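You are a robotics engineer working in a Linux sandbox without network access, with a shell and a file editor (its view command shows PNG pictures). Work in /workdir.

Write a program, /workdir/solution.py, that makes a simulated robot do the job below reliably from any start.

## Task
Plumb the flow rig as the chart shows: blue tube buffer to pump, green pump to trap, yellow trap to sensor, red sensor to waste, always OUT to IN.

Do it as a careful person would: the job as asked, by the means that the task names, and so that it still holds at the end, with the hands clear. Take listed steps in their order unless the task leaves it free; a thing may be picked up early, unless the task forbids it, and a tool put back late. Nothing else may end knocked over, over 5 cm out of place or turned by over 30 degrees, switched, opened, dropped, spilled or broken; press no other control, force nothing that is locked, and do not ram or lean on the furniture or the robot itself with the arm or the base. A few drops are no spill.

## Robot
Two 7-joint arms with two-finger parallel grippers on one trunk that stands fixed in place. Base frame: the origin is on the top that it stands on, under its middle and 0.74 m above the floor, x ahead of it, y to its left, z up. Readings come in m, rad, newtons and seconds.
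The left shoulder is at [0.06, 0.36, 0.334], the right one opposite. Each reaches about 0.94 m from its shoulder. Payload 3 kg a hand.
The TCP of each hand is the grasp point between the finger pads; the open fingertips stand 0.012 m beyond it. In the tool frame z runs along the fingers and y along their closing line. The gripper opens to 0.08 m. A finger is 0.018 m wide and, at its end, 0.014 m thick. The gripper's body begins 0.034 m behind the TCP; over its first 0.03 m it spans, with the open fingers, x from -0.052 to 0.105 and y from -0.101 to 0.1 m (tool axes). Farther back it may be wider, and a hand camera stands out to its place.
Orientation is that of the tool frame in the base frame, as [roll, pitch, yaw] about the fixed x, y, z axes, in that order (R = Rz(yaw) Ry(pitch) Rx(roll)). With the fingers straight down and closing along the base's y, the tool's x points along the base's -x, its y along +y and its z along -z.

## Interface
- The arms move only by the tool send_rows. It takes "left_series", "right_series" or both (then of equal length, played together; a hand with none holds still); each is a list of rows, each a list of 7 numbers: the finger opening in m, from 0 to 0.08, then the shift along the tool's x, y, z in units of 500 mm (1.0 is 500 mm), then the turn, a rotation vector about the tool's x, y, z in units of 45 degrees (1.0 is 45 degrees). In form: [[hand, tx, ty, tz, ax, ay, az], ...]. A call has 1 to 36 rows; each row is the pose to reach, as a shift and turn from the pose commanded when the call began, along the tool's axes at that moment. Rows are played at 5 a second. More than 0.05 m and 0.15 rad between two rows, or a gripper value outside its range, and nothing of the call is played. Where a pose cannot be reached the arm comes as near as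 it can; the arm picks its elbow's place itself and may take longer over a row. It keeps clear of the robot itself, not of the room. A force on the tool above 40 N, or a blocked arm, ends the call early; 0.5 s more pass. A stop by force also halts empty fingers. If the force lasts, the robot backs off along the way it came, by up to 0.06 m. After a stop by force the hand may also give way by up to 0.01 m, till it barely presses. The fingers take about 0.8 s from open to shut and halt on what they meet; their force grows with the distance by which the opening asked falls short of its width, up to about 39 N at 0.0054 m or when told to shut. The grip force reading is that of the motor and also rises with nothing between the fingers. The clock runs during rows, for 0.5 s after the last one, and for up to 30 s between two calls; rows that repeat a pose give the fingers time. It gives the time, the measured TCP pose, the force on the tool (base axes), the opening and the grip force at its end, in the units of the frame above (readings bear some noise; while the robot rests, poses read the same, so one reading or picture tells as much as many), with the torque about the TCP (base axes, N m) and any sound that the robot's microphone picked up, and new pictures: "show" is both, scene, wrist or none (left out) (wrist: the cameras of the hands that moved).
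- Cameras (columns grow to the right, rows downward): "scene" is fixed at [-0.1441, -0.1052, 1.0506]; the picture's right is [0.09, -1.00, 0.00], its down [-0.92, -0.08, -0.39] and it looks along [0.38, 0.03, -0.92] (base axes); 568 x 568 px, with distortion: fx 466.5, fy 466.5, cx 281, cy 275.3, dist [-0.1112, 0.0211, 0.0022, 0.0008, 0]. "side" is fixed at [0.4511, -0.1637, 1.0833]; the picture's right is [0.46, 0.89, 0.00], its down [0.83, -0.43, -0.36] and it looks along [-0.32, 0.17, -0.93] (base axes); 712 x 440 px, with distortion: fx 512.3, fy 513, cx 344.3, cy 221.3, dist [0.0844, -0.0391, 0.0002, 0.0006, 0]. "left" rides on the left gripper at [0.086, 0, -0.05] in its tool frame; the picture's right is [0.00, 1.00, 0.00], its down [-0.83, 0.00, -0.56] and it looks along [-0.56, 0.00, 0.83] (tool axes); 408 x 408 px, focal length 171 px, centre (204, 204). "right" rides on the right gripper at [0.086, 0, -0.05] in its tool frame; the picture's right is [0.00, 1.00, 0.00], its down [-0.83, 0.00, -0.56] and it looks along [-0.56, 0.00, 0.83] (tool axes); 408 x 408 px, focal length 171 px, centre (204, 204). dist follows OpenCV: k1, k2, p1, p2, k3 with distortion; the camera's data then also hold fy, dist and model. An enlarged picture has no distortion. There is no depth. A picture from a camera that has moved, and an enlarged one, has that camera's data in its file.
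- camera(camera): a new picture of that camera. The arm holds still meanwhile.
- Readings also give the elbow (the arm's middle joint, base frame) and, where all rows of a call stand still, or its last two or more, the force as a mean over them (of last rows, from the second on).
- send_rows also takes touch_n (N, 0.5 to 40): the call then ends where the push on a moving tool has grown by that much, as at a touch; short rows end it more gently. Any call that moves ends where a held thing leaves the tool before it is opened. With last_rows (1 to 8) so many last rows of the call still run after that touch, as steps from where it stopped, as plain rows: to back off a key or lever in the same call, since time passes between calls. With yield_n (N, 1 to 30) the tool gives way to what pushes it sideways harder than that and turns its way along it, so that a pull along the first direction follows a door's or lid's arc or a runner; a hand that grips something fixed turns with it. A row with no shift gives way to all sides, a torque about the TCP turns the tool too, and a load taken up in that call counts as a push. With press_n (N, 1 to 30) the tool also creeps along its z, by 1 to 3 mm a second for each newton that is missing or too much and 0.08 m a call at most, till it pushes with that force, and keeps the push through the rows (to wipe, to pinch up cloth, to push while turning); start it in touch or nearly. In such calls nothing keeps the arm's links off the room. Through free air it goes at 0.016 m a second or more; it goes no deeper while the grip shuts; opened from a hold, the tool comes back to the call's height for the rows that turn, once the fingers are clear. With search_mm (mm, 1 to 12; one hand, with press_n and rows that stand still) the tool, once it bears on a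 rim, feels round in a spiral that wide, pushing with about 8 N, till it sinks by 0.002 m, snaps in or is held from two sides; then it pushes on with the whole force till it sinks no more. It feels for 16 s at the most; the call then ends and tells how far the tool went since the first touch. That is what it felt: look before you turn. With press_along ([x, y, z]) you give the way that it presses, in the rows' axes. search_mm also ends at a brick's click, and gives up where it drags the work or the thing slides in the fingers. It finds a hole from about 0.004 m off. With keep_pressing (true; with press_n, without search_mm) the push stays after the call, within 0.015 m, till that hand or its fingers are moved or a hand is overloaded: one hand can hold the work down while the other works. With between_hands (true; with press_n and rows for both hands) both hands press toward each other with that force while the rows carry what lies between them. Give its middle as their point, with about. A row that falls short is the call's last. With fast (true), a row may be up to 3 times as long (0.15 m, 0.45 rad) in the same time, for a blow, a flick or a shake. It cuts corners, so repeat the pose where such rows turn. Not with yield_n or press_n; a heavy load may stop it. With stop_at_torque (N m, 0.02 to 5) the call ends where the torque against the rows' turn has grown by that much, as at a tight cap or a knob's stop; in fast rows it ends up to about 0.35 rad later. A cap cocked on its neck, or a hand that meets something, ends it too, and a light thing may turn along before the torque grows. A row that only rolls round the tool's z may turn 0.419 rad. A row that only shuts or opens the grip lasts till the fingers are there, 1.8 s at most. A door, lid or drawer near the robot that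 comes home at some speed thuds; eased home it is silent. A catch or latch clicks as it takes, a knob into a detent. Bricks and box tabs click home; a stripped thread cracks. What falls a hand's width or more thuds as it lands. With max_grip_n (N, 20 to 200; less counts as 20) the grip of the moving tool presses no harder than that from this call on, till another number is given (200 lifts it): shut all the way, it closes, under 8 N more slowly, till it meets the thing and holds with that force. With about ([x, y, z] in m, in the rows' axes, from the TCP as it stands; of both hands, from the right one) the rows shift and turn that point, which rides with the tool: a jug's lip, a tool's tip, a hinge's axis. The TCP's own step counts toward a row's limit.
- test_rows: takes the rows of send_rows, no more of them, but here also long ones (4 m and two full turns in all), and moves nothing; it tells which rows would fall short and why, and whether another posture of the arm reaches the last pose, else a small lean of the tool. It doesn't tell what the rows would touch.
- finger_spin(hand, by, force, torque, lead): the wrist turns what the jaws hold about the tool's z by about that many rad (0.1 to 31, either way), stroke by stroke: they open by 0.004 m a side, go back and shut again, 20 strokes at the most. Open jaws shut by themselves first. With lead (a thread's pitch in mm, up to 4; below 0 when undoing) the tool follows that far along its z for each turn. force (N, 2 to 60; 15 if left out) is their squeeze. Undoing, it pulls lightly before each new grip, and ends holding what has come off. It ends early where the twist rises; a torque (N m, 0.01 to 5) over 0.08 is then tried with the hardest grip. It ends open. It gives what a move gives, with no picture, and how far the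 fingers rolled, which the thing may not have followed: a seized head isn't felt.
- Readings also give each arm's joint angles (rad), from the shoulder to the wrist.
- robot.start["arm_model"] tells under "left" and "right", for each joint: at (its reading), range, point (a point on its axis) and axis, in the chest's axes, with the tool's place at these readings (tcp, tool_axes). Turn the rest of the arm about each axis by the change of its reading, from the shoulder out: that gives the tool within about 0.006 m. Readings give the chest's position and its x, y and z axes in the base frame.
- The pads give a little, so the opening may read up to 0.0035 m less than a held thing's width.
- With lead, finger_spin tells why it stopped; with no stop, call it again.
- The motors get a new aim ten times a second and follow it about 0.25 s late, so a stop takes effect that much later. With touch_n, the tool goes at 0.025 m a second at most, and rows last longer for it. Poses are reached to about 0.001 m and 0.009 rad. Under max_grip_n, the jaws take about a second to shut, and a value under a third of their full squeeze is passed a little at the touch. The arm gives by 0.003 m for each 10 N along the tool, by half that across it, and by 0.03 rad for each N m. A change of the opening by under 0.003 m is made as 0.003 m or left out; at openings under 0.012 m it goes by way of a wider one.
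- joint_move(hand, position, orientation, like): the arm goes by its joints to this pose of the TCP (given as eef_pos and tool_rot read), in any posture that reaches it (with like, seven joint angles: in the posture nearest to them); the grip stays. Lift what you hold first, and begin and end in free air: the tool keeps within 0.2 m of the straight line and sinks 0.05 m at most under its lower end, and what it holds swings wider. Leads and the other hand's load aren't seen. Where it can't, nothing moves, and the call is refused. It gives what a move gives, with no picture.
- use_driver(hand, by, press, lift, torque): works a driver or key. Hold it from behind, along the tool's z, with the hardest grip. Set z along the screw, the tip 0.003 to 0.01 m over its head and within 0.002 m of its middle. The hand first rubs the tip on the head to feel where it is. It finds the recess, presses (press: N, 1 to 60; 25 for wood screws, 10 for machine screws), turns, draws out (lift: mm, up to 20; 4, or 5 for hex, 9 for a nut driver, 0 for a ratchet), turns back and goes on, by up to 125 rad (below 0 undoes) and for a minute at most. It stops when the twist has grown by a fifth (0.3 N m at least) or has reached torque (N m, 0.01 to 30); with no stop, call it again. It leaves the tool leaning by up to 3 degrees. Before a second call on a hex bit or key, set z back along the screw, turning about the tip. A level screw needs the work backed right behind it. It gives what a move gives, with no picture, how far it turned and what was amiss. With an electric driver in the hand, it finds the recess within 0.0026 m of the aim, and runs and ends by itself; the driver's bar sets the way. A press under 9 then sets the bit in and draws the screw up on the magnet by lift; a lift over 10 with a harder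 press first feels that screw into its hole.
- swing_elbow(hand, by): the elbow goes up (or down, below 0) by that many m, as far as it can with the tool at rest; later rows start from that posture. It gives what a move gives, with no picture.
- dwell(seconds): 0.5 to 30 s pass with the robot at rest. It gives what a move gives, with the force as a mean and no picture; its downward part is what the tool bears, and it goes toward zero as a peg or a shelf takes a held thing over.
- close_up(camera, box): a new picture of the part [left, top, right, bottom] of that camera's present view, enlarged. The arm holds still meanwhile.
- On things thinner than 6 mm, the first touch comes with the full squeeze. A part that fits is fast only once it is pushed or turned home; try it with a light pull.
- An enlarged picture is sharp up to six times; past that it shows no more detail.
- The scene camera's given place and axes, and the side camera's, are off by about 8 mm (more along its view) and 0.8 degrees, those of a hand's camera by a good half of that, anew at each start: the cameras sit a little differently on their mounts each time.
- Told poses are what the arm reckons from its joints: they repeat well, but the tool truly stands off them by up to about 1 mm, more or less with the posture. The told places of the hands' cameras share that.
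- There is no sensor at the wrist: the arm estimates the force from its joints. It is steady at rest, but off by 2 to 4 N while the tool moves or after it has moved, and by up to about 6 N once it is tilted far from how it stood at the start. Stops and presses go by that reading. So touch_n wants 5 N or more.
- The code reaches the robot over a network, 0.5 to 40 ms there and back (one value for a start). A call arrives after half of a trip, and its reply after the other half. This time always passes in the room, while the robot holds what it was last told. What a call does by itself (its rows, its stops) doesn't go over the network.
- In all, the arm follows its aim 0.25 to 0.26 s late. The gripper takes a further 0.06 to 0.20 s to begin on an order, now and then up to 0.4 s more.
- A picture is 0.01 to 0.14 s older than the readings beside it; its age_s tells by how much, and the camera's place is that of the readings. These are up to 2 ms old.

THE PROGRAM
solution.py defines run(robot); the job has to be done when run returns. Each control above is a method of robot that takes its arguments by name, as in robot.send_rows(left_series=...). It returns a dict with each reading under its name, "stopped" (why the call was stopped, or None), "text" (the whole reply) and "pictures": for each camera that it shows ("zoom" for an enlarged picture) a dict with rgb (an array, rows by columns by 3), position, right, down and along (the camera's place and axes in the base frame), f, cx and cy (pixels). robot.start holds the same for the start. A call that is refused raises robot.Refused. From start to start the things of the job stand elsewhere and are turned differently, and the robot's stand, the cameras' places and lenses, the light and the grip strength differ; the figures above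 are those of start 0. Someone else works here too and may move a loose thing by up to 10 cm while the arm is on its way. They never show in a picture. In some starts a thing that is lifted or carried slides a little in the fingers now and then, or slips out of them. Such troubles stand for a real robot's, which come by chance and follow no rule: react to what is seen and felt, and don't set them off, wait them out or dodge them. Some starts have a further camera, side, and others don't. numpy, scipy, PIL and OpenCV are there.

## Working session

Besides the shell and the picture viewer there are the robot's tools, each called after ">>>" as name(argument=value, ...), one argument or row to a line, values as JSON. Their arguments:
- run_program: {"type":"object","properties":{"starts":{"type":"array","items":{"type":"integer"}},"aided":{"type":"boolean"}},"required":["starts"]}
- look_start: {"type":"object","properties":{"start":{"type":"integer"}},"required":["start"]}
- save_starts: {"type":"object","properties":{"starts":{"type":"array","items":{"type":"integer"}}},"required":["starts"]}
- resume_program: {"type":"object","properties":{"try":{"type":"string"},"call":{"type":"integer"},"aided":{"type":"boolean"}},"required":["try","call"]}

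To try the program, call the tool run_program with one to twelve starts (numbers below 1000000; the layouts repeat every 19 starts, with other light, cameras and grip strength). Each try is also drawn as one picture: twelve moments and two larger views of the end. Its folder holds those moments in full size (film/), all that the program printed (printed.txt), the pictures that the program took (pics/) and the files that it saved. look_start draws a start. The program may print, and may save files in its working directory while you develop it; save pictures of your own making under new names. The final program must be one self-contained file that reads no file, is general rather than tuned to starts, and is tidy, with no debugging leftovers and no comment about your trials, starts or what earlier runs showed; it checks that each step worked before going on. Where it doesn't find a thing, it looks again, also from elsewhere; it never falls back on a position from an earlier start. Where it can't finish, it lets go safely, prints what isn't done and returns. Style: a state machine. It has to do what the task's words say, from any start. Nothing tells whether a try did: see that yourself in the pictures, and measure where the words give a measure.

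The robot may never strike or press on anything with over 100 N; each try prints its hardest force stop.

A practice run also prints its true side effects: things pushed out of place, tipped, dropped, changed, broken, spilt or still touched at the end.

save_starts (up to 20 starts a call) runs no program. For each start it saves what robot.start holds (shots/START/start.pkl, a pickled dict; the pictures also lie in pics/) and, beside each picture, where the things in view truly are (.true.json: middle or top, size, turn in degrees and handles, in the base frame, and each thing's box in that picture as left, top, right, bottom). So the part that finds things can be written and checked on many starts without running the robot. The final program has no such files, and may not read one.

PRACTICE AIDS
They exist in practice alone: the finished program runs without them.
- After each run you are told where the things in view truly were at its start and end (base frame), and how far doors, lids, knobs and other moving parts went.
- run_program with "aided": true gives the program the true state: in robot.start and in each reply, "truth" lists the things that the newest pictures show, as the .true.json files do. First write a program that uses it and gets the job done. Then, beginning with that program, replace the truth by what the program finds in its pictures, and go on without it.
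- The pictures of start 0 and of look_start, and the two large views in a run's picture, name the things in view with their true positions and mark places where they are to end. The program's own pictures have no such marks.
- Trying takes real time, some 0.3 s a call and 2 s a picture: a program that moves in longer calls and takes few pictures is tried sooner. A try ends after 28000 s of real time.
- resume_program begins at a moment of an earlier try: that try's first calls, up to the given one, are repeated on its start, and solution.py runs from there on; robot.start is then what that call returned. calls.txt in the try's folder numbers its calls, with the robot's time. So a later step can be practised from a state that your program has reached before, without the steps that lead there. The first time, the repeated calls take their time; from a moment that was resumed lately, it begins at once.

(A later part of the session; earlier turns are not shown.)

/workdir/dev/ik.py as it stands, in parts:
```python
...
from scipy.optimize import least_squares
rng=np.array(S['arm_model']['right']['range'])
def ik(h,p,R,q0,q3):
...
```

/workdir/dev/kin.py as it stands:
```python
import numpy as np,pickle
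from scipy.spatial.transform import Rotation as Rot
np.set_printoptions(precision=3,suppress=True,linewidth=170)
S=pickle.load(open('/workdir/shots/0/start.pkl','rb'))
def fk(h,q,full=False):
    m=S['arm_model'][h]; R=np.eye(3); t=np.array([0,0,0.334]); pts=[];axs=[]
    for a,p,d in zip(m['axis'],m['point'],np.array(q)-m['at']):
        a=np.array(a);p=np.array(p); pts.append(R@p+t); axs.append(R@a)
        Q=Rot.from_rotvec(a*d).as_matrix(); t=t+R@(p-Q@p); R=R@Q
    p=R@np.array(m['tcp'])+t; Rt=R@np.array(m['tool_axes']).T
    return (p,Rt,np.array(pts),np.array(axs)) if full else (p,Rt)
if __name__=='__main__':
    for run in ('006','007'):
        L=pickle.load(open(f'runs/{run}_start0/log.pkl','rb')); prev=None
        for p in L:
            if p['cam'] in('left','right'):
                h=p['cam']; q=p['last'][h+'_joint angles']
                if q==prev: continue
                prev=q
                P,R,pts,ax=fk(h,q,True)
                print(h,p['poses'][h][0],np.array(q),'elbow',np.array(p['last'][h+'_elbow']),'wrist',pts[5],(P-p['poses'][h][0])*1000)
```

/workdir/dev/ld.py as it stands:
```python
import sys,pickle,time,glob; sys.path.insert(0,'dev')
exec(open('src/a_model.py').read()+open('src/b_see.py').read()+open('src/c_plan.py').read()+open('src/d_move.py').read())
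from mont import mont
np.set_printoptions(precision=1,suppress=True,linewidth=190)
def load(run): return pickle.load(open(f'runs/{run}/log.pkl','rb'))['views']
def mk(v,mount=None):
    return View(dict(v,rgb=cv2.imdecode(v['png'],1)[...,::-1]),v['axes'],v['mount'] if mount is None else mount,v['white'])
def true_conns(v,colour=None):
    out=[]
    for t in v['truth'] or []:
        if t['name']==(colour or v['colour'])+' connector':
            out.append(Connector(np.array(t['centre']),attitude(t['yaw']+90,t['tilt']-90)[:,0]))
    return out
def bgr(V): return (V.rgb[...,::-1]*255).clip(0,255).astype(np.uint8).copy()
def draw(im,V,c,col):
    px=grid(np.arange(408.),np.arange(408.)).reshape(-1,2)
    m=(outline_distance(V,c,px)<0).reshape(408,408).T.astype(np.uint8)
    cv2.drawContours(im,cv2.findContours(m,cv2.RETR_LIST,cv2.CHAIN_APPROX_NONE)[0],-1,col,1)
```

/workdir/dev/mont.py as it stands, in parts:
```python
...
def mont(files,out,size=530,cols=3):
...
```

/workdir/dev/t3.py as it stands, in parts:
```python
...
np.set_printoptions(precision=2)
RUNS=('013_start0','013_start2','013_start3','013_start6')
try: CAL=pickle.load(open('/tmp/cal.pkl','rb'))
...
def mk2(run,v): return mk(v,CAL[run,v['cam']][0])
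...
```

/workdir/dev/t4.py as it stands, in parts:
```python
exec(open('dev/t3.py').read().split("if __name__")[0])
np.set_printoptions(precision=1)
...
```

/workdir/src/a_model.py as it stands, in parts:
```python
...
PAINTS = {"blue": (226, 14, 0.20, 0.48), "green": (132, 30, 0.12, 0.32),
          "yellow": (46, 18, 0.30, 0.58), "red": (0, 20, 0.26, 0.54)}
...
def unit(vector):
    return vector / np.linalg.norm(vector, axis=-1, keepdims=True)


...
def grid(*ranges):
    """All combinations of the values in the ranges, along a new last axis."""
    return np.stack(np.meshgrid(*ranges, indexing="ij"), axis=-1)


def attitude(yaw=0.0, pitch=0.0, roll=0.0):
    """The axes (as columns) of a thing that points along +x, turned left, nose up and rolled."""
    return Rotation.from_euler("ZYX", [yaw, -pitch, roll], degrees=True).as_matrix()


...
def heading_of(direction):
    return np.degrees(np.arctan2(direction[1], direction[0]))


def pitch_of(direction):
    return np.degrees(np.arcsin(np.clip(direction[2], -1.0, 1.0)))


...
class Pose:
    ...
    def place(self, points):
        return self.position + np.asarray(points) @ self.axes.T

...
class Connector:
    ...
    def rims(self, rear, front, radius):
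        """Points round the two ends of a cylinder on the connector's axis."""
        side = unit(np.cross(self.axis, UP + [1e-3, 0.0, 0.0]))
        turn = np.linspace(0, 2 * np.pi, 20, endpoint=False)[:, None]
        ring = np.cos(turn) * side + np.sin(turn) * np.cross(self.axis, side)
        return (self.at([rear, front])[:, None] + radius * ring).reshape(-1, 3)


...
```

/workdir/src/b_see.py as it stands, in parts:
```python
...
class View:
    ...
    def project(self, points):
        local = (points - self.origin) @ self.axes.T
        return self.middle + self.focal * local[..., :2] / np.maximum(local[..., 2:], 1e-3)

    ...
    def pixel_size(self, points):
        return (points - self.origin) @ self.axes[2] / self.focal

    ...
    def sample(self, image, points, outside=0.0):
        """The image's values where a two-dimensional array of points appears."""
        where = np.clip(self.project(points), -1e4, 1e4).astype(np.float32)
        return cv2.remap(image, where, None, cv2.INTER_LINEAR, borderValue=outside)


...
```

```bash
cd /workdir && cat > /tmp/k.py <<'E'
import sys; sys.path.insert(0,'dev')
from kin import *
import re
for run in ('013_start0','013_start3','015_start3'):
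    prev=None
    for l in open(f'runs/{run}/dev.txt'):
        m=re.search(r'#(\d+) \S+ send (\w).* p \[([^]]*)\] \[([^]]*)\].* q \[([^]]*)\] ey (\S+)',l)
        if not m: continue
        q=np.array(m[5].split(),float); h='left' if m[2]=='l' else 'right'
        P,R,pts,ax=fk(h,q,True)
        b='blocked' in l
        if (b and not prev) or (run=='015_start3' and pts[3][0]<-0.02 and float(m[3].split()[2])<0.02 and 'touch' in l): print(run,m[1],h[0],b,m[3],'|',m[4],q,'elbow',pts[3],'wrist',pts[5], l[l.find('blocked'):][:50] if b else '')
        prev=b
print(S['arm_model']['right']['range'])
E
python3 /tmp/k.py; cat dev/ik.py | head -50
```

```text
015_start3 74 r True 0.2235 0.03   0.0266 | -0.1 26.   0.4 [ 2.3  0.7 -0.8  2.7  0.3 -0.   1.3] elbow [-0.061 -0.136  0.539] wrist [ 0.116 -0.077  0.193] blocked (arm near the robot's body); the commanded
015_start3 76 r True 0.2234 0.0302 0.0266 | -0.1 26.   0.4 [ 2.3  0.7 -0.8  2.7  0.3 -0.   1.3] elbow [-0.061 -0.136  0.539] wrist [ 0.116 -0.077  0.193] blocked (arm near the robot's body); the commanded
015_start3 78 r True 0.2227 0.0298 0.0285 | -0.1 26.1  0.4 [ 2.3  0.7 -0.8  2.7  0.3  0.   1.3] elbow [-0.061 -0.136  0.539] wrist [ 0.116 -0.077  0.193] blocked (arm near the robot's body); the commanded
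015_start3 100 r False 0.2265 0.0295 0.0153 | 22.5 26.1 -0.3 [ 2.2  0.8 -1.   2.7 -0.7 -0.3  1.8] elbow [-0.036 -0.111  0.522] wrist [ 0.206 -0.101  0.212] 
015_start3 120 r False 0.2228 0.0902 0.0161 |  0.2 26.   0.  [ 2.1  0.7 -0.7  2.5 -0.3  0.1  1.7] elbow [-0.021 -0.116  0.535] wrist [ 0.14  -0.014  0.192] 
015_start3 142 r False 0.221  0.0852 0.0157 | 32.9 29.9 -0.2 [ 2.1  0.7 -0.7  2.6 -0.  -0.3  1. ] elbow [-0.021 -0.116  0.535] wrist [ 0.142 -0.052  0.184] 
015_start3 162 r False 0.2209 0.1199 0.0158 |  0.3 29.9 -0.  [ 2.2  0.7 -0.8  2.4 -0.2  0.2  1.8] elbow [-0.038 -0.125  0.539] wrist [0.134 0.03  0.221] 
015_start3 204 r False 0.2234 0.061  0.0155 | -0.1 26.  -0.1 [ 2.2  0.7 -0.8  2.6 -0.2  0.1  1.7] elbow [-0.038 -0.125  0.539] wrist [ 0.142 -0.045  0.199] 
015_start3 226 r False  0.2341 -0.094   0.0155 | -22.3  30.   -0.  [-0.8 -0.7  2.3  2.9  0.3  0.   1.7] elbow [-0.067 -0.141  0.54 ] wrist [ 0.122 -0.152  0.196] 
015_start3 246 r False  0.2193 -0.0301  0.0183 | -0.1 29.9 -0.2 [-0.8 -0.7  2.3  2.8  0.2 -0.1  1.5] elbow [-0.067 -0.141  0.54 ] wrist [ 0.12  -0.113  0.196] 
015_start3 268 r False 0.2209 0.0502 0.016  | 16.4 26.   0.2 [ 2.2  0.7 -0.9  2.6 -0.7 -0.2  1.9] elbow [-0.031 -0.126  0.543] wrist [ 0.173 -0.048  0.216] 
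015_start3 288 r False 0.2236 0.0002 0.0164 | -0.  25.6 -0.3 [ 2.2  0.6 -0.8  2.7 -0.1 -0.1  1.6] elbow [-0.025 -0.143  0.562] wrist [ 0.136 -0.073  0.211] 
015_start3 311 r False 0.2223 0.0008 0.0156 | -5.  25.8  0.2 [ 2.2  0.6 -0.8  2.7 -0.2 -0.   1.8] elbow [-0.025 -0.143  0.562] wrist [ 0.136 -0.073  0.211] 
015_start3 331 r False 0.2226 0.0457 0.0158 | -0.2 26.   0.4 [ 2.2  0.7 -0.8  2.6 -0.2  0.   1.7] elbow [-0.038 -0.125  0.539] wrist [ 0.142 -0.045  0.199] 
015_start3 353 r False 0.2236 0.045  0.0153 |  2.2 26.  -0.4 [ 2.2  0.6 -0.8  2.6 -0.4  0.   1.8] elbow [-0.025 -0.143  0.562] wrist [ 0.135 -0.035  0.22 ] 
015_start3 373 r False 0.224  0.105  0.0159 |  0.  26.1 -0.1 [ 2.1  0.7 -0.7  2.4 -0.1  0.1  1.7] elbow [-0.021 -0.116  0.535] wrist [0.136 0.024 0.203] 
015_start3 466 r False 0.2259 0.0156 0.0154 | -3.1 26.  -0.1 [ 2.2  0.7 -0.8  2.7  0.2 -0.   1.4] elbow [-0.038 -0.125  0.539] wrist [ 0.144 -0.084  0.193] 
015_start3 486 r True 0.2241 0.0745 0.0153 | -0.2 25.7 -0.1 [ 2.2  0.7 -0.8  2.5  0.1  0.1  1.5] elbow [-0.038 -0.125  0.539] wrist [ 0.139 -0.007  0.208] blocked (arm near the robot's body); the commanded
015_start3 528 r False 0.2086 0.1194 0.0157 | -0.1 25.8  0.1 [ 2.1  0.7 -0.7  2.4 -0.2  0.2  1.7] elbow [-0.021 -0.116  0.535] wrist [0.136 0.024 0.203] 
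015_start3 550 r False  0.222  -0.0604  0.0163 | -11.9  26.   -0.3 [ 2.3  0.6 -0.9  2.9  0.  -0.1  1.7] elbow [-0.039 -0.152  0.566] wrist [ 0.136 -0.145  0.214] 
015_start3 570 r False  0.2223 -0.0145  0.0174 |  0.4 25.8 -0.3 [ 2.3  0.6 -0.8  2.8 -0.  -0.1  1.6] elbow [-0.046 -0.152  0.562] wrist [ 0.111 -0.106  0.205] 
015_start3 767 r False 0.2216 0.003  0.0154 | -11.2  26.1   0.1 [ 2.2  0.6 -0.8  2.7 -0.1  0.1  1.8] elbow [-0.025 -0.143  0.562] wrist [ 0.136 -0.073  0.211] 
[[-2.86234, 2.86234], [-1.72788, 1.72788], [-2.86234, 2.86234], [0.10472, 3.03687], [-2.86234, 2.86234], [-0.57596, 3.12414], [-3.64774, 2.07694]]
import sys; sys.path.insert(0,'dev')
from kin import *
from lib import ori
from scipy.optimize import least_squares
rng=np.array(S['arm_model']['right']['range'])
def ik(h,p,R,q0,q3):
    def f(q):
        P,Q=fk(h,q); return np.r_[(P-p)*5,Rot.from_matrix(Q@R.T).as_rotvec(),(q[2]-q3)]
    s=least_squares(f,q0); return s.x,s.cost
if __name__=='__main__':
  for p,R in [([0.25,0.05,0.22],ori(0,10)),([0.25,0.1,0.22],ori(0,10)),([0.265,0.274,0.055],ori(0,25)),([0.265,0.274,0.055],ori(0,25,15)),([0.265,0.274,0.055],ori(0,25,-15)),([0.23,0.0,0.015],ori(0,25)),([0.265,-0.086,0.055],ori(0,25))]:
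    print(p); q=np.array([1.2,0.3,0,2.4,-0.5,0.5,1.5])
    for q3 in (0.6,0.3,0,-0.3,-0.6,-0.9):
        x,c=ik('right',np.array(p),R,q,q3); P,Q,pts,ax=fk('right',x,True); print('  ',x,round(c,5),pts[3],pts[5])
```

View /workdir/runs/015_start3/film/02_71s.png

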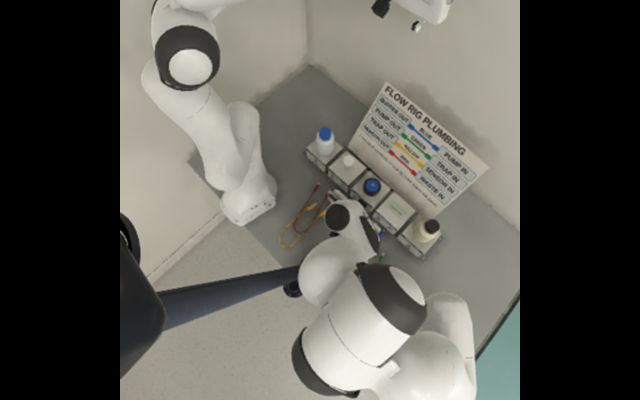

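```bash
cd /workdir && cat > dev/t5.py <<'E'
exec(open('dev/t3.py').read().split("if __name__")[0])
np.set_printoptions(precision=1)
def data():
    for run in RUNS+('015_start0','015_start3','016_start3'):
        for i,v in enumerate(load(run)):
            if v['state'] not in('carry','align','hand') or v['held'] is None: continue
            P=Pose(v['pos'],v['axes']); h=P@Pose(*v['held']); T=true_conns(v)
            if not T: continue
            t=min(T,key=lambda t:np.linalg.norm(t.centre-h.position))
            if np.linalg.norm(t.centre-h.position)>0.015: continue
            yield run,i,v,(mk2(run,v) if run in RUNS else mk(v)),P,h,t
if __name__=='__main__' and len(sys.argv)==1:
    ims=[]
    for run,i,v,V,P,h,t in data():
        print(run,i,v['state'],v['colour'],'lean',round(pitch_of(-P.axes[:,0])-pitch_of(h.axes[:,0])),'exp pitch',round(pitch_of(h.axes[:,0])),'true',(t.centre-h.position)@h.axes*1000,round(pitch_of(t.axis)),round(heading_of(t.axis)),'px/mm',round(1e-3/V.pixel_size(h.position),1))
        im=bgr(V)[::-1,::-1].copy(); cv2.putText(im,f'{run[2:3]}_{run[9:]} {i}',(4,30),0,1,(0,0,255),2); ims.append(im)
    mont(ims[:48],'v/a.png',200,8)
E
python3 dev/t5.py
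```

```text
013_start0 15 carry blue lean 26 exp pitch 0 true [-1.2  0.3  0.3] 0 0 px/mm 9.2
013_start0 21 carry green lean 26 exp pitch 0 true [1.1 0.3 0.5] 2 0 px/mm 9.2
013_start0 27 carry green lean 26 exp pitch 0 true [-7.9  0.8  0.6] -2 0 px/mm 9.2
013_start0 28 carry green lean 26 exp pitch 0 true [-7.2  0.5  0.5] -3 0 px/mm 9.2
013_start0 44 carry green lean 26 exp pitch 0 true [-1.1  0.7  0.1] 0 0 px/mm 9.0
013_start0 50 carry yellow lean 26 exp pitch 0 true [ 0.1  0.6 -0.3] 0 0 px/mm 8.9
013_start2 15 carry blue lean 26 exp pitch 0 true [-0.2 -0.3  0.9] 0 -6 px/mm 10.3
013_start2 16 carry blue lean 26 exp pitch 0 true [0.5 0.3 0.4] 0 -3 px/mm 10.3
013_start2 17 carry blue lean 26 exp pitch 0 true [ 5.7 -0.5 -0.4] 0 -1 px/mm 10.3
013_start2 23 carry blue lean 26 exp pitch 0 true [ 1.3 -0.2  1.4] 4 -177 px/mm 10.3
013_start2 29 carry green lean 26 exp pitch 0 true [ 2.3 -0.2  0.3] 0 0 px/mm 10.8
013_start2 55 carry green lean 26 exp pitch 0 true [-0.4 -0.4  2.2] -13 14 px/mm 9.9
013_start2 56 carry green lean 26 exp pitch 0 true [-2.  -0.1  2.1] -24 29 px/mm 9.9
013_start2 77 carry green lean 26 exp pitch 0 true [0.1 0.1 1.7] -5 1 px/mm 10.2
013_start2 109 carry green lean 26 exp pitch 0 true [ 6.  -0.7  1.2] -4 3 px/mm 10.2
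013_start2 175 carry yellow lean 26 exp pitch 0 true [-0.9 -0.1  4.1] -9 0 px/mm 10.3
013_start2 176 carry yellow lean 26 exp pitch 0 true [-0.6  0.3  3.5] -8 0 px/mm 10.3
013_start2 187 carry yellow lean 26 exp pitch 0 true [ 1.5 -0.2  1.9] -9 179 px/mm 10.3
013_start2 188 carry yellow lean 26 exp pitch 0 true [1.2 0.1 1.7] -9 178 px/mm 10.3
013_start2 189 carry yellow lean 26 exp pitch 0 true [ 2.3  0.3 -0.1] -2 180 px/mm 10.2
013_start2 205 carry yellow lean 26 exp pitch 0 true [ 0.1 -0.1  0.8] 2 180 px/mm 10.8
013_start2 221 carry red lean 26 exp pitch 0 true [-0.1  0.2  0. ] 0 180 px/mm 10.9
013_start3 90 carry blue lean 26 exp pitch 0 true [-0.4 -0.1  0.4] -3 179 px/mm 10.0
013_start3 114 carry green lean 26 exp pitch 0 true [-1.3 -1.2  0.1] 0 0 px/mm 10.0
013_start3 130 carry green lean 26 exp pitch 0 true [-3.  -0.9  0.8] -7 -4 px/mm 10.0
013_start3 131 carry green lean 26 exp pitch 0 true [-2.6 -1.3  1.4] -6 -4 px/mm 10.0
013_start3 132 carry green lean 26 exp pitch 0 true [ 5.7 -0.6  1.2] -6 0 px/mm 10.0
013_start3 184 carry yellow lean 26 exp pitch 0 true [ 1.9 -1.3  0.7] -1 0 px/mm 9.6
013_start3 199 carry yellow lean 26 exp pitch 0 true [-2.3 -0.8 -5.2] -39 7 px/mm 9.0
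013_start3 200 carry yellow lean 26 exp pitch 0 true [-6.7 -0.4 -7.1] -66 10 px/mm 9.0
013_start3 211 carry yellow lean 26 exp pitch 0 true [ 0.2 -0.2  1.8] -9 1 px/mm 9.3
013_start3 212 carry yellow lean 26 exp pitch 0 true [ 0.1 -1.   2. ] -4 1 px/mm 9.3
013_start3 222 carry green lean 24 exp pitch 0 true [-0.1 -0.8  0.1] 2 4 px/mm 9.2
013_start3 233 carry red lean 26 exp pitch 0 true [ 2.9 -0.3  0.2] -4 -2 px/mm 9.0
013_start3 278 carry red lean 26 exp pitch 0 true [ 0.1 -0.5  0.4] 0 1 px/mm 9.3
013_start3 313 carry yellow lean 26 exp pitch 0 true [ 0.  -0.2  1.1] -5 -1 px/mm 9.3
013_start3 314 carry yellow lean 26 exp pitch 0 true [-0.3 -0.6  1.9] -5 -1 px/mm 9.2
013_start3 315 carry yellow lean 26 exp pitch 0 true [-0.8 -0.4  1.6] -7 -1 px/mm 9.2
013_start3 316 carry yellow lean 26 exp pitch 0 true [-0.3 -1.1  2.1] -4 0 px/mm 9.2
013_start3 317 carry yellow lean 26 exp pitch 0 true [-1.1 -0.5  1.2] -7 -1 px/mm 9.2
013_start3 318 carry yellow lean 26 exp pitch 0 true [-1.8 -0.4  2. ] -5 -1 px/mm 9.2
013_start6 20 carry blue lean 26 exp pitch 0 true [-0.2 -0.4 -0.1] 0 1 px/mm 9.5
015_start0 15 carry blue lean 26 exp pitch 2 true [-1.3  0.9  0.9] 2 0 px/mm 9.2
015_start0 21 carry blue lean 18 exp pitch 2 true [0.1 0.3 0.3] 21 10 px/mm 9.1
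015_start0 22 carry blue lean 18 exp pitch 2 true [-4.2  0.5 -1. ] 40 23 px/mm 9.2
015_start0 90 carry green lean 9 exp pitch 2 true [ 0.   1.  -3.9] 4 0 px/mm 9.2
015_start0 100 carry green lean 18 exp pitch 2 true [0.3 1.3 0. ] 2 0 px/mm 9.2
015_start0 111 carry yellow lean 17 exp pitch 2 true [ 0.4  0.8 -0.9] 5 0 px/mm 9.0
015_start0 131 carry yellow lean 35 exp pitch 2 true [ 1.1 -0.6 -0.5] 10 7 px/mm 10.3
015_start3 95 carry blue lean 18 exp pitch 2 true [-0.8 -0.  -0.1] 2 0 px/mm 10.0
015_start3 106 carry green lean 14 exp pitch 2 true [ 0.3 -0.2 -0.4] 6 0 px/mm 9.9
015_start3 112 carry green lean 18 exp pitch 2 true [ 0.5 -0.  -0.2] 7 1 px/mm 9.9
015_start3 113 carry green lean 18 exp pitch 2 true [-6.5 -0.6 -0.4] 11 2 px/mm 9.9
015_start3 119 carry green lean 26 exp pitch 2 true [ 2.2 -0.2  0.4] 2 1 px/mm 10.0
015_start3 149 carry yellow lean 23 exp pitch 2 true [-0.3 -0.6 -1.4] 9 -179 px/mm 9.9
016_start3 10 hand blue lean 0 exp pitch 0 true [-2.1 -0.4  0.2] 0 0 px/mm 7.6
016_start3 11 hand blue lean 0 exp pitch 26 true [-2.  -0.8 -0.1] 26 0 px/mm 8.7
016_start3 12 hand blue lean 0 exp pitch 26 true [-2.4 -0.3  0.2] 26 0 px/mm 8.7
016_start3 13 hand blue lean 0 exp pitch 10 true [-2.2 -0.  -0.1] 10 0 px/mm 8.0
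016_start3 14 hand blue lean 0 exp pitch 10 true [-2.3 -0.9  0.4] 10 0 px/mm 8.0
016_start3 15 hand blue lean 0 exp pitch 25 true [-1.9 -0.3 -0.2] 25 0 px/mm 8.7
016_start3 16 hand blue lean 0 exp pitch 26 true [-1.6 -0.4  0.1] 25 0 px/mm 8.7
016_start3 17 hand blue lean 0 exp pitch 18 true [-1.7 -0.2 -0.4] 17 0 px/mm 8.5
016_start3 18 hand blue lean 0 exp pitch 18 true [-1.6 -0.1  0.1] 17 0 px/mm 8.5
016_start3 19 hand blue lean 0 exp pitch 30 true [-1.7 -0.6 -0.4] 28 0 px/mm 8.7
016_start3 20 hand blue lean 0 exp pitch 30 true [-1.8 -0.9 -0.6] 29 0 px/mm 8.8
016_start3 21 hand blue lean 0 exp pitch 0 true [-2.4 -0.9  0.5] -1 0 px/mm 7.6
016_start3 22 hand blue lean 0 exp pitch -1 true [-2.7 -0.8 -0.1] -2 0 px/mm 7.6
016_start3 23 hand blue lean 0 exp pitch 13 true [-2.7 -0.5 -0.3] 11 0 px/mm 8.2
016_start3 24 hand blue lean 0 exp pitch 13 true [-2.2 -0.1 -0.2] 11 0 px/mm 8.2
016_start3 25 hand blue lean 0 exp pitch 22 true [-2.1 -0.4  0.2] 20 0 px/mm 8.6
016_start3 26 hand blue lean 0 exp pitch 22 true [-2.1 -0.3  0.3] 20 0 px/mm 8.6
016_start3 27 hand blue lean 0 exp pitch -11 true [-2.4 -0.5  0.5] -13 0 px/mm 7.6
```

View /workdir/v/a.png

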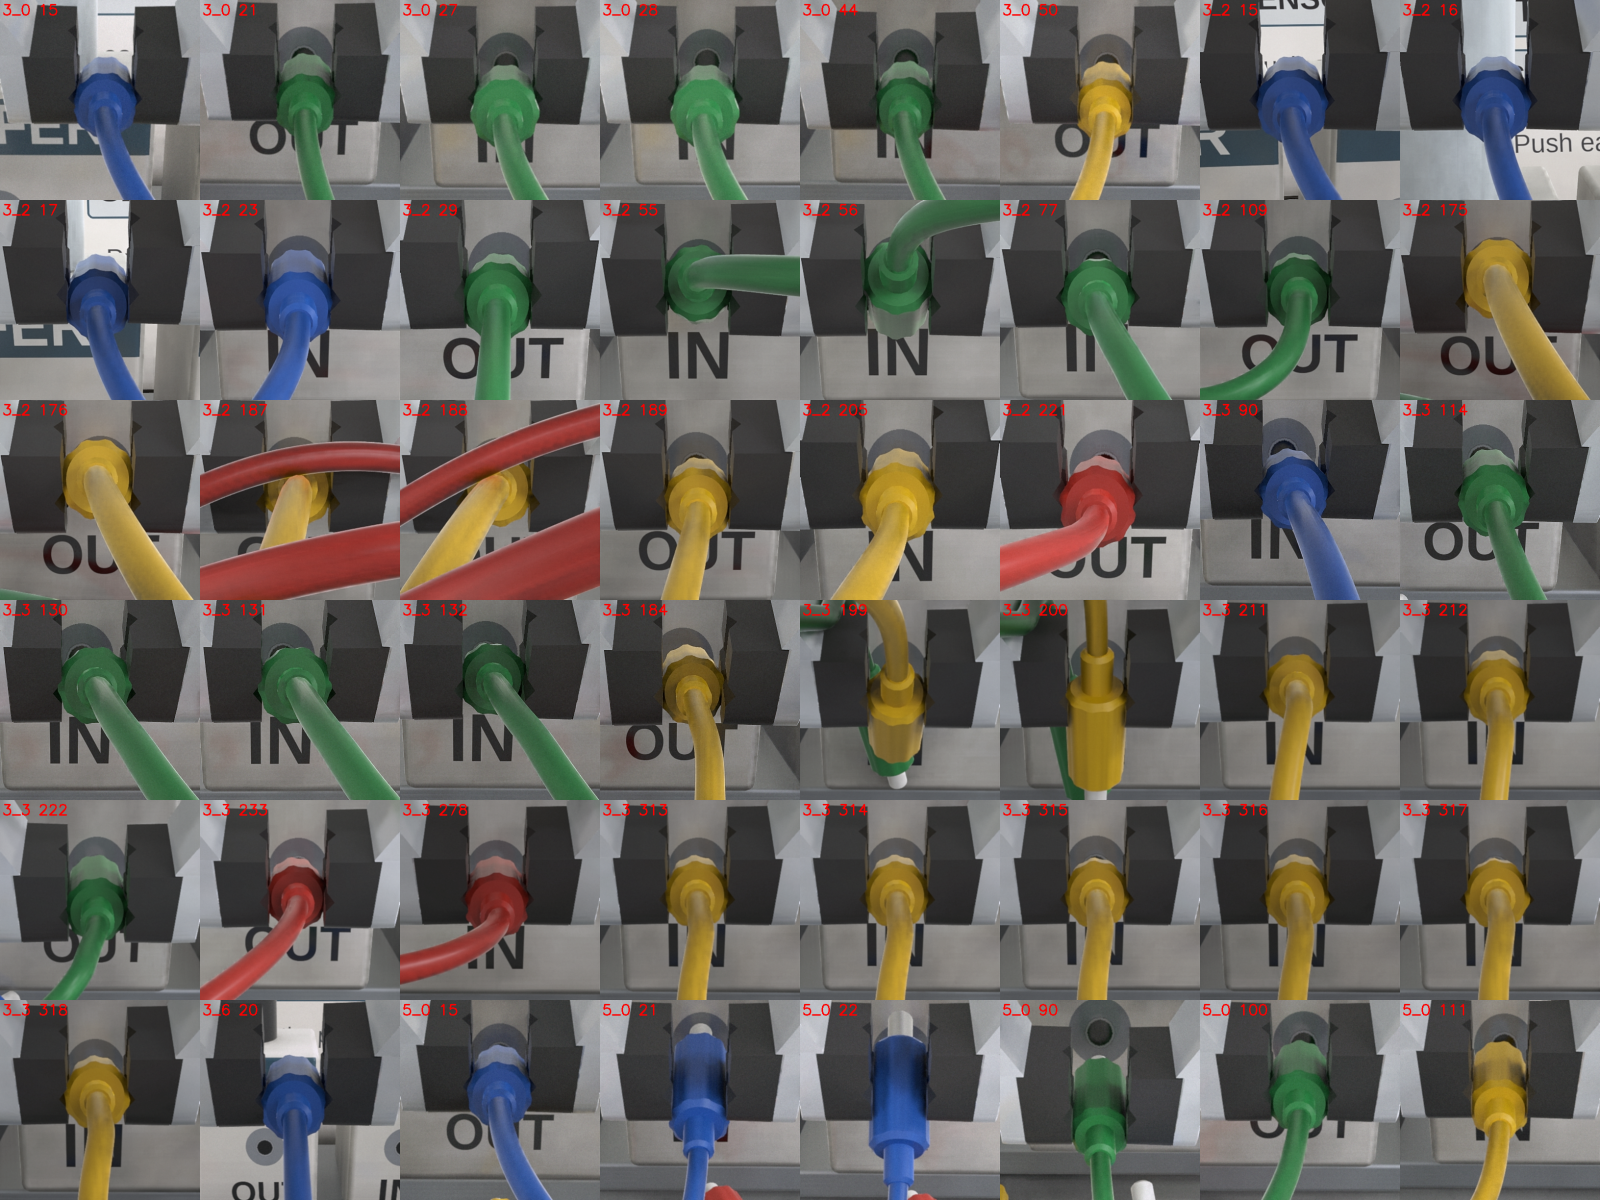

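```bash
cd /workdir && cat > dev/t6.py <<'E'
exec(open('dev/t5.py').read().split("if __name__=='__main__' and")[0])
PAR=dict(d=0.0006,sg=0.04,su=0.05,sr=0.03,base=0.5,wf=1.5,wr=1.0,front=0.0105,rear=-0.012,rel=-0.0203,blur=1.5,pp=0.002,ps=0.02,R=0.0064)
def fit_held(view,colour,expected,P=PAR):
    smooth=cv2.GaussianBlur(view.rgb,(0,0),P['blur'])
    tint=np.float32(cv2.cvtColor(np.float32([[[PAINTS[colour][0],1,1]]]),cv2.COLOR_HSV2RGB))[0,0]
    tint=unit(tint-tint.mean())
    turn=np.radians(np.arange(0,360,12)); ring=np.stack([0*turn,np.cos(turn),np.sin(turn)],axis=1)
    face=expected.place([P['rear'],0,0])
    sight=unit(face-view.origin); side=expected.axes[:,1]; up=np.cross(sight,side)
    best=(-9,None)
    def scores(shifts,pitch):
        axes=expected.axes@attitude(0,pitch); out=ring@axes.T
        centres=face+shifts@np.array([sight,side,up])
        def step(along,radius):
            mid=centres[:,None]+(along-P['rear'])*axes[:,0]
            inner,outer=(view.sample(smooth,mid+(radius+s)*out) for s in(-P['d'],P['d']))
            return inner,inner-outer
        seen=out@unit(view.origin-face-0.022*axes[:,0]-P['R']*out).T
        seen=np.clip(np.diag(seen)/0.08,0,1)
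        inner,rear=step(P['rear'],P['R'])
        s=(np.tanh(np.linalg.norm(rear,axis=-1)/P['su'])*np.clip(inner@tint/0.08,0,1)).mean(1)
        s+=P['wr']*np.tanh(np.linalg.norm(step(P['rel'],0.0034)[1],axis=-1)/P['sr']).mean(1)
        s+=P['wf']*((np.tanh(step(P['front'],P['R'])[1]@tint/P['sg'])-P['base'])*seen).mean(1)
        return s-P['pp']*abs(pitch)-P['ps']*np.abs(shifts[:,0])/0.004
    shifts=grid(np.arange(-0.009,0.0091,0.003),np.arange(-0.0012,0.0013,0.0004),np.arange(-0.007,0.0071,0.0004)).reshape(-1,3)
    pitches=np.arange(-40,51,2.0)
    S=np.array([scores(shifts,p) for p in pitches]); i,j=np.unravel_index(S.argmax(),S.shape)
    axes=expected.axes@attitude(0,pitches[i]); c=face+shifts[j]@np.array([sight,side,up])-P['rear']*axes[:,0]
    return Pose(c,axes),S[i,j],pitches[i]
def tp(v,h,t,run,i):
    p=pitch_of(t.axis)
    return p
if __name__=='__main__':
    for a in sys.argv[1:]:
        if '=' in a: k,x=a.split('='); PAR[k]=float(x)
    ims=[];E=[]
    for run,i,v,V,P,h,t in data():
        if run[:3]=='016' and i%4: continue
        t0=time.time(); f,s,dp=fit_held(V,v['colour'],h); t0=time.time()-t0
        e=pitch_of(f.axes[:,0])-pitch_of(t.axis); E.append(e)
        if 'q' not in sys.argv: print(run[2:3]+run[9:],i,v['colour'][:3],'true',(t.centre-h.position)@h.axes*1000,round(pitch_of(t.axis)),'fit',(f.position-h.position)@h.axes*1000,round(pitch_of(f.axes[:,0])),'s',round(s,2),'***' if abs(e)>3.5 else '')
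        im=bgr(V); c=Connector(f.position,f.axes[:,0])
        for a,r in((PAR['front'],PAR['R']),(PAR['rear'],PAR['R']),(PAR['rel'],0.0034)):
            for p in V.project(c.rims(a,a,r)): cv2.circle(im,tuple(int(x) for x in p),2,(255,0,255),-1)
        im=im[::-1,::-1].copy(); cv2.putText(im,f'{run[2:3]}_{run[9:]} {i} {e:.0f}',(4,30),0,1,(0,0,255),2); ims.append(im)
    E=np.array(E); print('median abs',np.median(abs(E)),'median',np.median(E),'n>3.5',(abs(E)>3.5).sum(),len(E),t0)
    mont(ims[:63],'v/a.png',200,9)
E
python3 dev/t6.py
```

```text
30 15 blu true [-1.2  0.3  0.3] 0 fit [-0.1  0.   0.2] 2 s 2.1 
30 21 gre true [1.1 0.3 0.5] 2 fit [ 3. -0. -0.] 2 s 1.98 
30 27 gre true [-7.9  0.8  0.6] -2 fit [-3.2  0.4 -0.7] -2 s 1.94 
30 28 gre true [-7.2  0.5  0.5] -3 fit [-6.1  0.  -0. ] -2 s 1.95 
30 44 gre true [-1.1  0.7  0.1] 0 fit [ 2.9 -0.  -0.8] 0 s 1.99 
30 50 yel true [ 0.1  0.6 -0.3] 0 fit [ 5.4 -0.  -1.8] 6 s 2.15 ***
32 15 blu true [-0.2 -0.3  0.9] 0 fit [0.1 0.4 0.6] 0 s 2.04 
32 16 blu true [0.5 0.3 0.4] 0 fit [0.1 0.8 0.6] 0 s 1.96 
32 17 blu true [ 5.7 -0.5 -0.4] 0 fit [6.2 0.4 0.1] 0 s 2.04 
32 23 blu true [ 1.3 -0.2  1.4] 4 fit [0.1 0.8 1.4] 4 s 2.11 
32 29 gre true [ 2.3 -0.2  0.3] 0 fit [ 8.8  0.2 -0.7] 4 s 1.87 ***
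32 55 gre true [-0.4 -0.4  2.2] -13 fit [0.9 0.4 4.1] -2 s 1.87 ***
32 56 gre true [-2.  -0.1  2.1] -24 fit [0.1 0.4 1.2] -26 s 1.84 
32 77 gre true [0.1 0.1 1.7] -5 fit [ 9.2 -0.  -0.5] -2 s 1.83 
32 109 gre true [ 6.  -0.7  1.2] -4 fit [9.6 0.3 1.4] -4 s 1.74 
32 175 yel true [-0.9 -0.1  4.1] -9 fit [ 6.8 -0.4  3.8] 0 s 1.95 ***
32 176 yel true [-0.6  0.3  3.5] -8 fit [1.  0.4 4.9] 0 s 1.96 ***
32 187 yel true [ 1.5 -0.2  1.9] -9 fit [6.8 0.4 2.9] -2 s 1.9 ***
32 188 yel true [1.2 0.1 1.7] -9 fit [1.  0.8 4.5] -2 s 1.91 ***
32 189 yel true [ 2.3  0.3 -0.1] -2 fit [3.1 0.4 0.4] 0 s 2.08 
32 205 yel true [ 0.1 -0.1  0.8] 2 fit [-0.1 -0.4  0.6] 4 s 2.11 
32 221 red true [-0.1  0.2  0. ] 0 fit [ 2.9 -0.3 -0.2] 2 s 2.1 
33 90 blu true [-0.4 -0.1  0.4] -3 fit [ 6.1 -0.4 -0.8] -4 s 1.92 
33 114 gre true [-1.3 -1.2  0.1] 0 fit [0.3 0.  0.9] -2 s 1.91 
33 130 gre true [-3.  -0.9  0.8] -7 fit [0.6 0.4 1.7] -8 s 1.84 
33 131 gre true [-2.6 -1.3  1.4] -6 fit [ 0.6 -0.   2.1] -4 s 1.88 
33 132 gre true [ 5.7 -0.6  1.2] -6 fit [6.8 0.1 1.9] -6 s 1.77 
33 184 yel true [ 1.9 -1.3  0.7] -1 fit [ 3.5 -0.2  1.9] 0 s 2.08 
33 199 yel true [-2.3 -0.8 -5.2] -39 fit [-2.1  0.4 -5.2] -38 s 2.04 
33 200 yel true [-6.7 -0.4 -7.1] -66 fit [ -6.3   0.8 -11.2] -36 s 1.75 ***
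33 211 yel true [ 0.2 -0.2  1.8] -9 fit [6.5 0.3 0.7] -4 s 1.97 ***
33 212 yel true [ 0.1 -1.   2. ] -4 fit [0.6 0.4 2.1] -2 s 2.14 
33 222 gre true [-0.1 -0.8  0.1] 2 fit [ 3.   0.4 -0.1] 2 s 2.0 
33 233 red true [ 2.9 -0.3  0.2] -4 fit [ 9.3  0.7 -0.3] -2 s 2.1 
33 278 red true [ 0.1 -0.5  0.4] 0 fit [0.  0.4 0.2] 0 s 2.13 
33 313 yel true [ 0.  -0.2  1.1] -5 fit [0.5 0.4 1.3] -4 s 2.07 
33 314 yel true [-0.3 -0.6  1.9] -5 fit [3.4 0.7 1. ] -2 s 2.08 
33 315 yel true [-0.8 -0.4  1.6] -7 fit [3.5 0.4 1. ] -4 s 2.04 
33 316 yel true [-0.3 -1.1  2.1] -4 fit [0.5 0.4 1.7] -2 s 2.08 
33 317 yel true [-1.1 -0.5  1.2] -7 fit [3.4 0.3 0.6] -4 s 2.01 
33 318 yel true [-1.8 -0.4  2. ] -5 fit [3.3 0.7 0.7] -2 s 2.07 
36 20 blu true [-0.2 -0.4 -0.1] 0 fit [-0.1  0.8  0.2] 2 s 2.01 
50 15 blu true [-1.3  0.9  0.9] 2 fit [0.  0.  0.2] 2 s 2.06 
50 21 blu true [0.1 0.3 0.3] 21 fit [-1.8 -0.   0.5] 20 s 2.23 
50 22 blu true [-4.2  0.5 -1. ] 40 fit [ 1.  -0.  -0.5] 20 s 2.07 ***
50 90 gre true [ 0.   1.  -3.9] 4 fit [ 3.1  0.4 -6.5] 4 s 2.12 
50 100 gre true [0.3 1.3 0. ] 2 fit [ 2.9  0.4 -0.8] 2 s 2.12 
50 111 yel true [ 0.4  0.8 -0.9] 5 fit [-0.5  0.  -0.5] 6 s 2.21 
50 131 yel true [ 1.1 -0.6 -0.5] 10 fit [ 5.8 -0.8 -0.4] 14 s 2.07 ***
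53 95 blu true [-0.8 -0.  -0.1] 2 fit [0.2 0.4 0.6] 2 s 2.14 
53 106 gre true [ 0.3 -0.2 -0.4] 6 fit [ 2.3  0.2 -1.3] 6 s 2.02 
53 112 gre true [ 0.5 -0.  -0.2] 7 fit [ 5.6  0.4 -0.6] 8 s 2.03 
53 113 gre true [-6.5 -0.6 -0.4] 11 fit [-6.8  0.8  1. ] 10 s 2.06 
53 119 gre true [ 2.2 -0.2  0.4] 2 fit [6.2 0.4 0.5] 2 s 1.89 
53 149 yel true [-0.3 -0.6 -1.4] 9 fit [-0.7  0.4 -0.5] 10 s 2.2 
63 12 blu true [-2.4 -0.3  0.2] 26 fit [-0.4 -0.4 -0.5] 26 s 2.22 
63 16 blu true [-1.6 -0.4  0.1] 25 fit [-0.1  0.  -0.2] 26 s 2.23 
63 20 blu true [-1.8 -0.9 -0.6] 29 fit [-0.4  0.  -0.5] 30 s 2.24 
63 24 blu true [-2.2 -0.1 -0.2] 11 fit [-0.1  0.  -0.6] 11 s 2.22 
median abs 1.23471222782839 median 0.9990951600827456 n>3.5 11 59 0.6627094745635986
```

View /workdir/v/a.png

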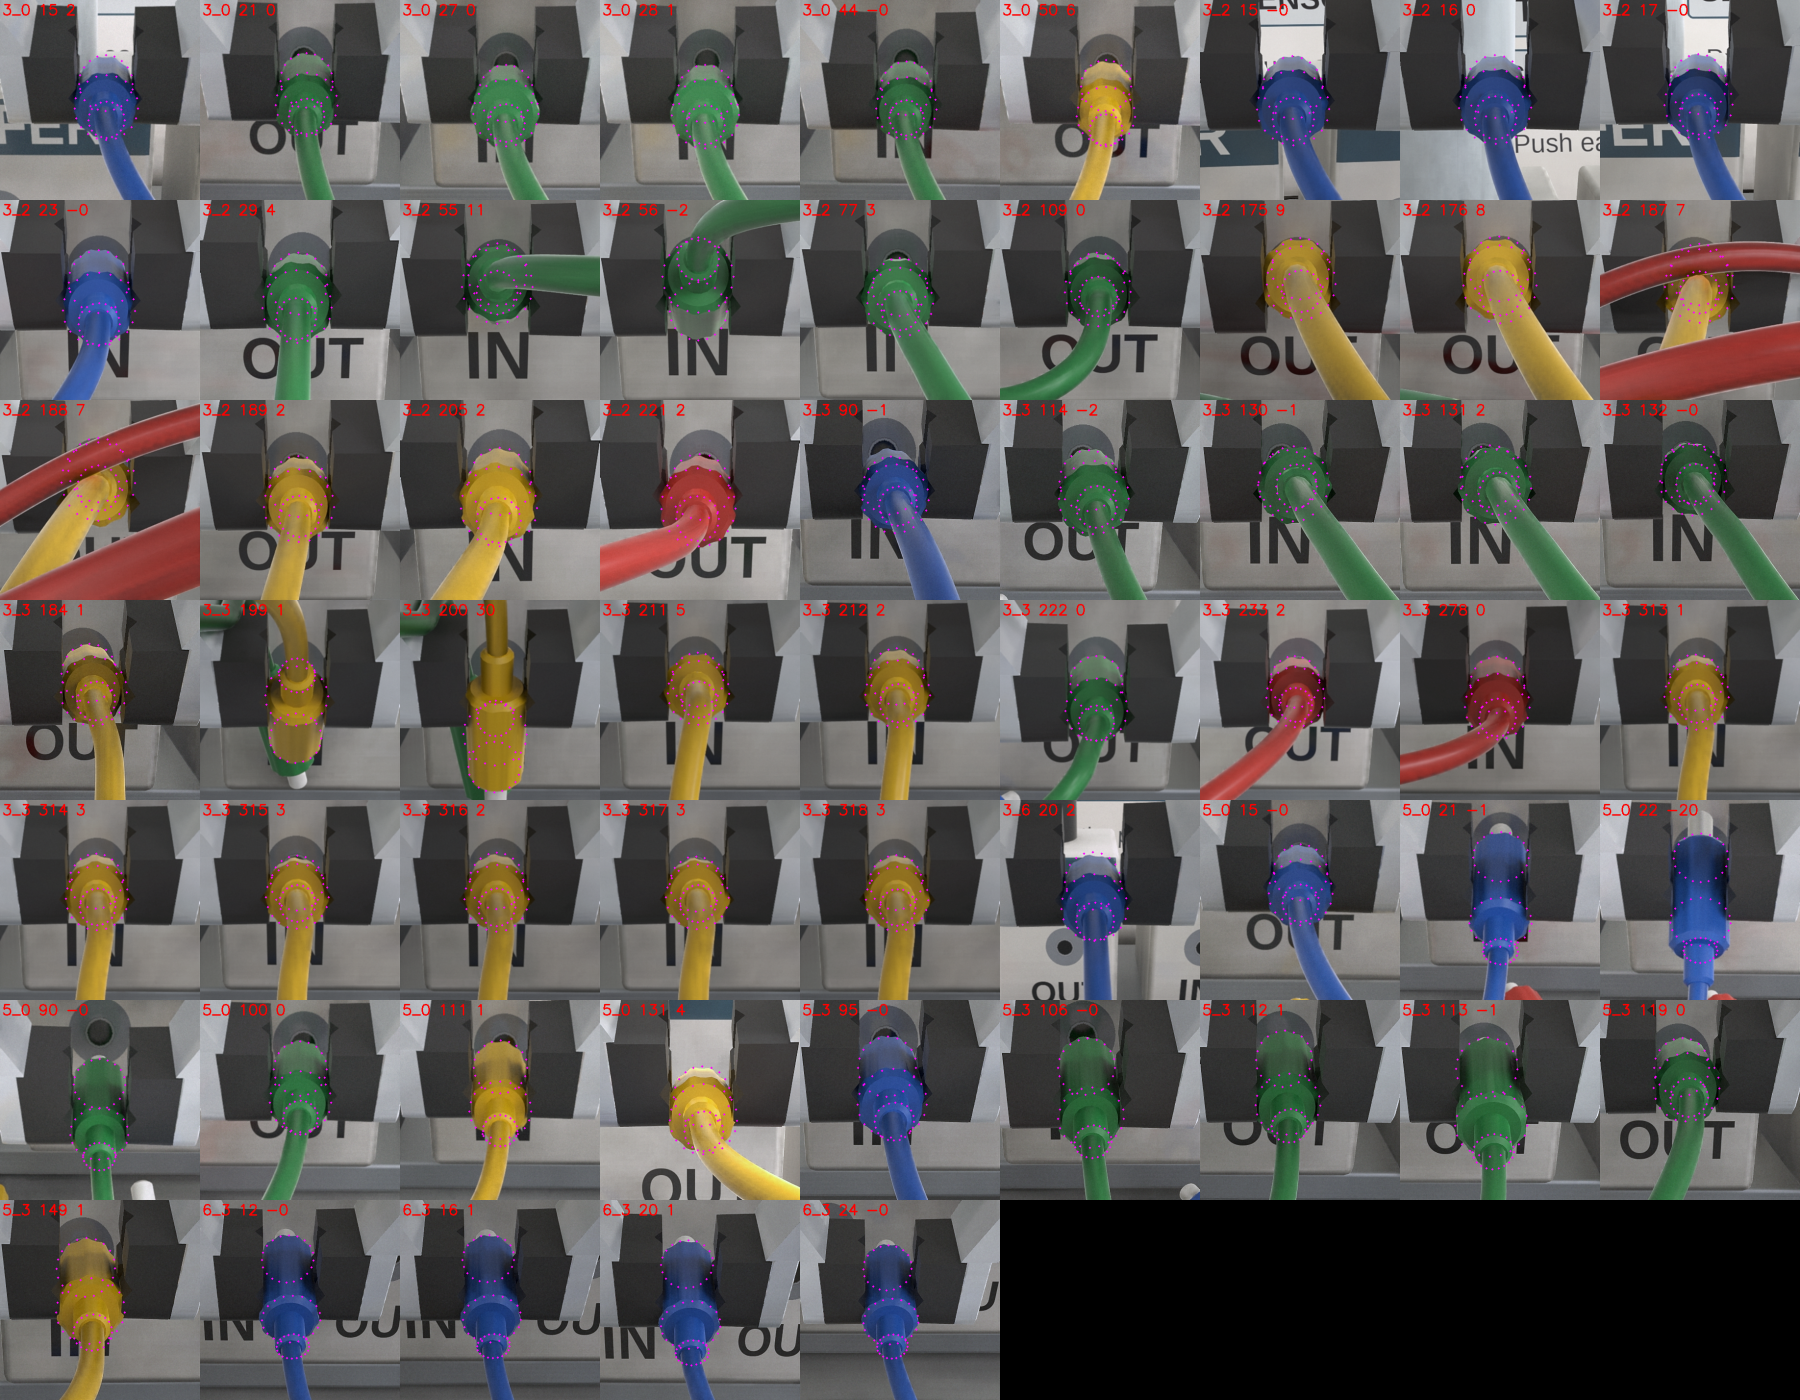

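```bash
cd /workdir && cat > dev/t7.py <<'E'
exec(open('dev/t6.py').read().split("if __name__=='__main__':")[0])
D=[d for d in data() if not(d[0][:3]=='016' and d[1]%4) and abs(pitch_of(d[6].axis))<35]
def ev(**k):
    P=dict(PAR,**k); E=[]
    for run,i,v,V,Pz,h,t in D:
        f,s,dp=fit_held(V,v['colour'],h,P)
        tip=(f.place([0.021,0,0])-(t.centre+0.021*t.axis*[np.sign(t.axis[0]),1,1]))
        E.append([pitch_of(f.axes[:,0])-pitch_of(t.axis),(f.position-t.centre)[0]*1000,tip[2]*1000])
    E=np.array(E); print(k,'pitch mean',round(E[:,0].mean(),2),'mae',round(abs(E[:,0]).mean(),2),'n>3.5',(abs(E[:,0])>3.5).sum(),'depth',round(E[:,1].mean(),1),round(E[:,1].std(),1),'tip',round(E[:,2].mean(),1),round(E[:,2].std(),1),flush=True)
for a in sys.argv[1:]: ev(**eval('dict('+a+')'))
E
export OMP_NUM_THREADS=1; python3 dev/t7.py "" "R=0.0062" "R=0.0062,base=0.7" "R=0.0062,base=0.7,wr=0.5" "R=0.0062,base=0.7,sg=0.08" "R=0.0062,base=0.7,wf=2.5" > /tmp/o1 & python3 dev/t7.py "R=0.0062,base=0.7,pp=0.001,ps=0.05" "R=0.0062,base=0.7,sr=0.015" "R=0.0062,base=0.7,d=0.0004" "R=0.0062,base=0.7,su=0.1"  "R=0.0062,base=0.7,rel=-0.0208,front=0.011" "R=0.0062,base=0.7,wr=2" > /tmp/o2; wait; cat /tmp/o1 /tmp/o2
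```

```text
{} pitch mean 1.65 mae 2.01 n>3.5 9 depth 2.5 2.4 tip 0.6 1.5
{'R': 0.0062} pitch mean 1.76 mae 2.08 n>3.5 10 depth 1.6 2.6 tip 0.9 1.5
{'R': 0.0062, 'base': 0.7} pitch mean 1.01 mae 2.25 n>3.5 13 depth 0.8 1.9 tip 0.7 2.0
{'R': 0.0062, 'base': 0.7, 'wr': 0.5} pitch mean 1.33 mae 2.14 n>3.5 10 depth 0.9 2.0 tip 0.8 1.9
{'R': 0.0062, 'base': 0.7, 'sg': 0.08} pitch mean -0.35 mae 3.03 n>3.5 20 depth 0.8 1.9 tip -0.1 2.6
{'R': 0.0062, 'base': 0.7, 'wf': 2.5} pitch mean 1.58 mae 2.33 n>3.5 12 depth 1.6 2.7 tip 0.8 1.9
{'R': 0.0062, 'base': 0.7, 'pp': 0.001, 'ps': 0.05} pitch mean 0.83 mae 2.18 n>3.5 14 depth 0.7 1.7 tip 0.6 2.1
{'R': 0.0062, 'base': 0.7, 'sr': 0.015} pitch mean 1.26 mae 2.44 n>3.5 11 depth 0.8 1.8 tip 0.8 2.0
{'R': 0.0062, 'base': 0.7, 'd': 0.0004} pitch mean 0.58 mae 1.31 n>3.5 9 depth 1.0 2.0 tip 0.5 1.4
{'R': 0.0062, 'base': 0.7, 'su': 0.1} pitch mean 0.94 mae 2.2 n>3.5 11 depth 0.2 1.6 tip 0.8 2.0
{'R': 0.0062, 'base': 0.7, 'rel': -0.0208, 'front': 0.011} pitch mean 0.94 mae 2.24 n>3.5 12 depth 0.9 2.1 tip 0.6 2.0
{'R': 0.0062, 'base': 0.7, 'wr': 2} pitch mean 0.58 mae 2.1 n>3.5 13 depth 0.7 2.7 tip 0.5 1.9
```

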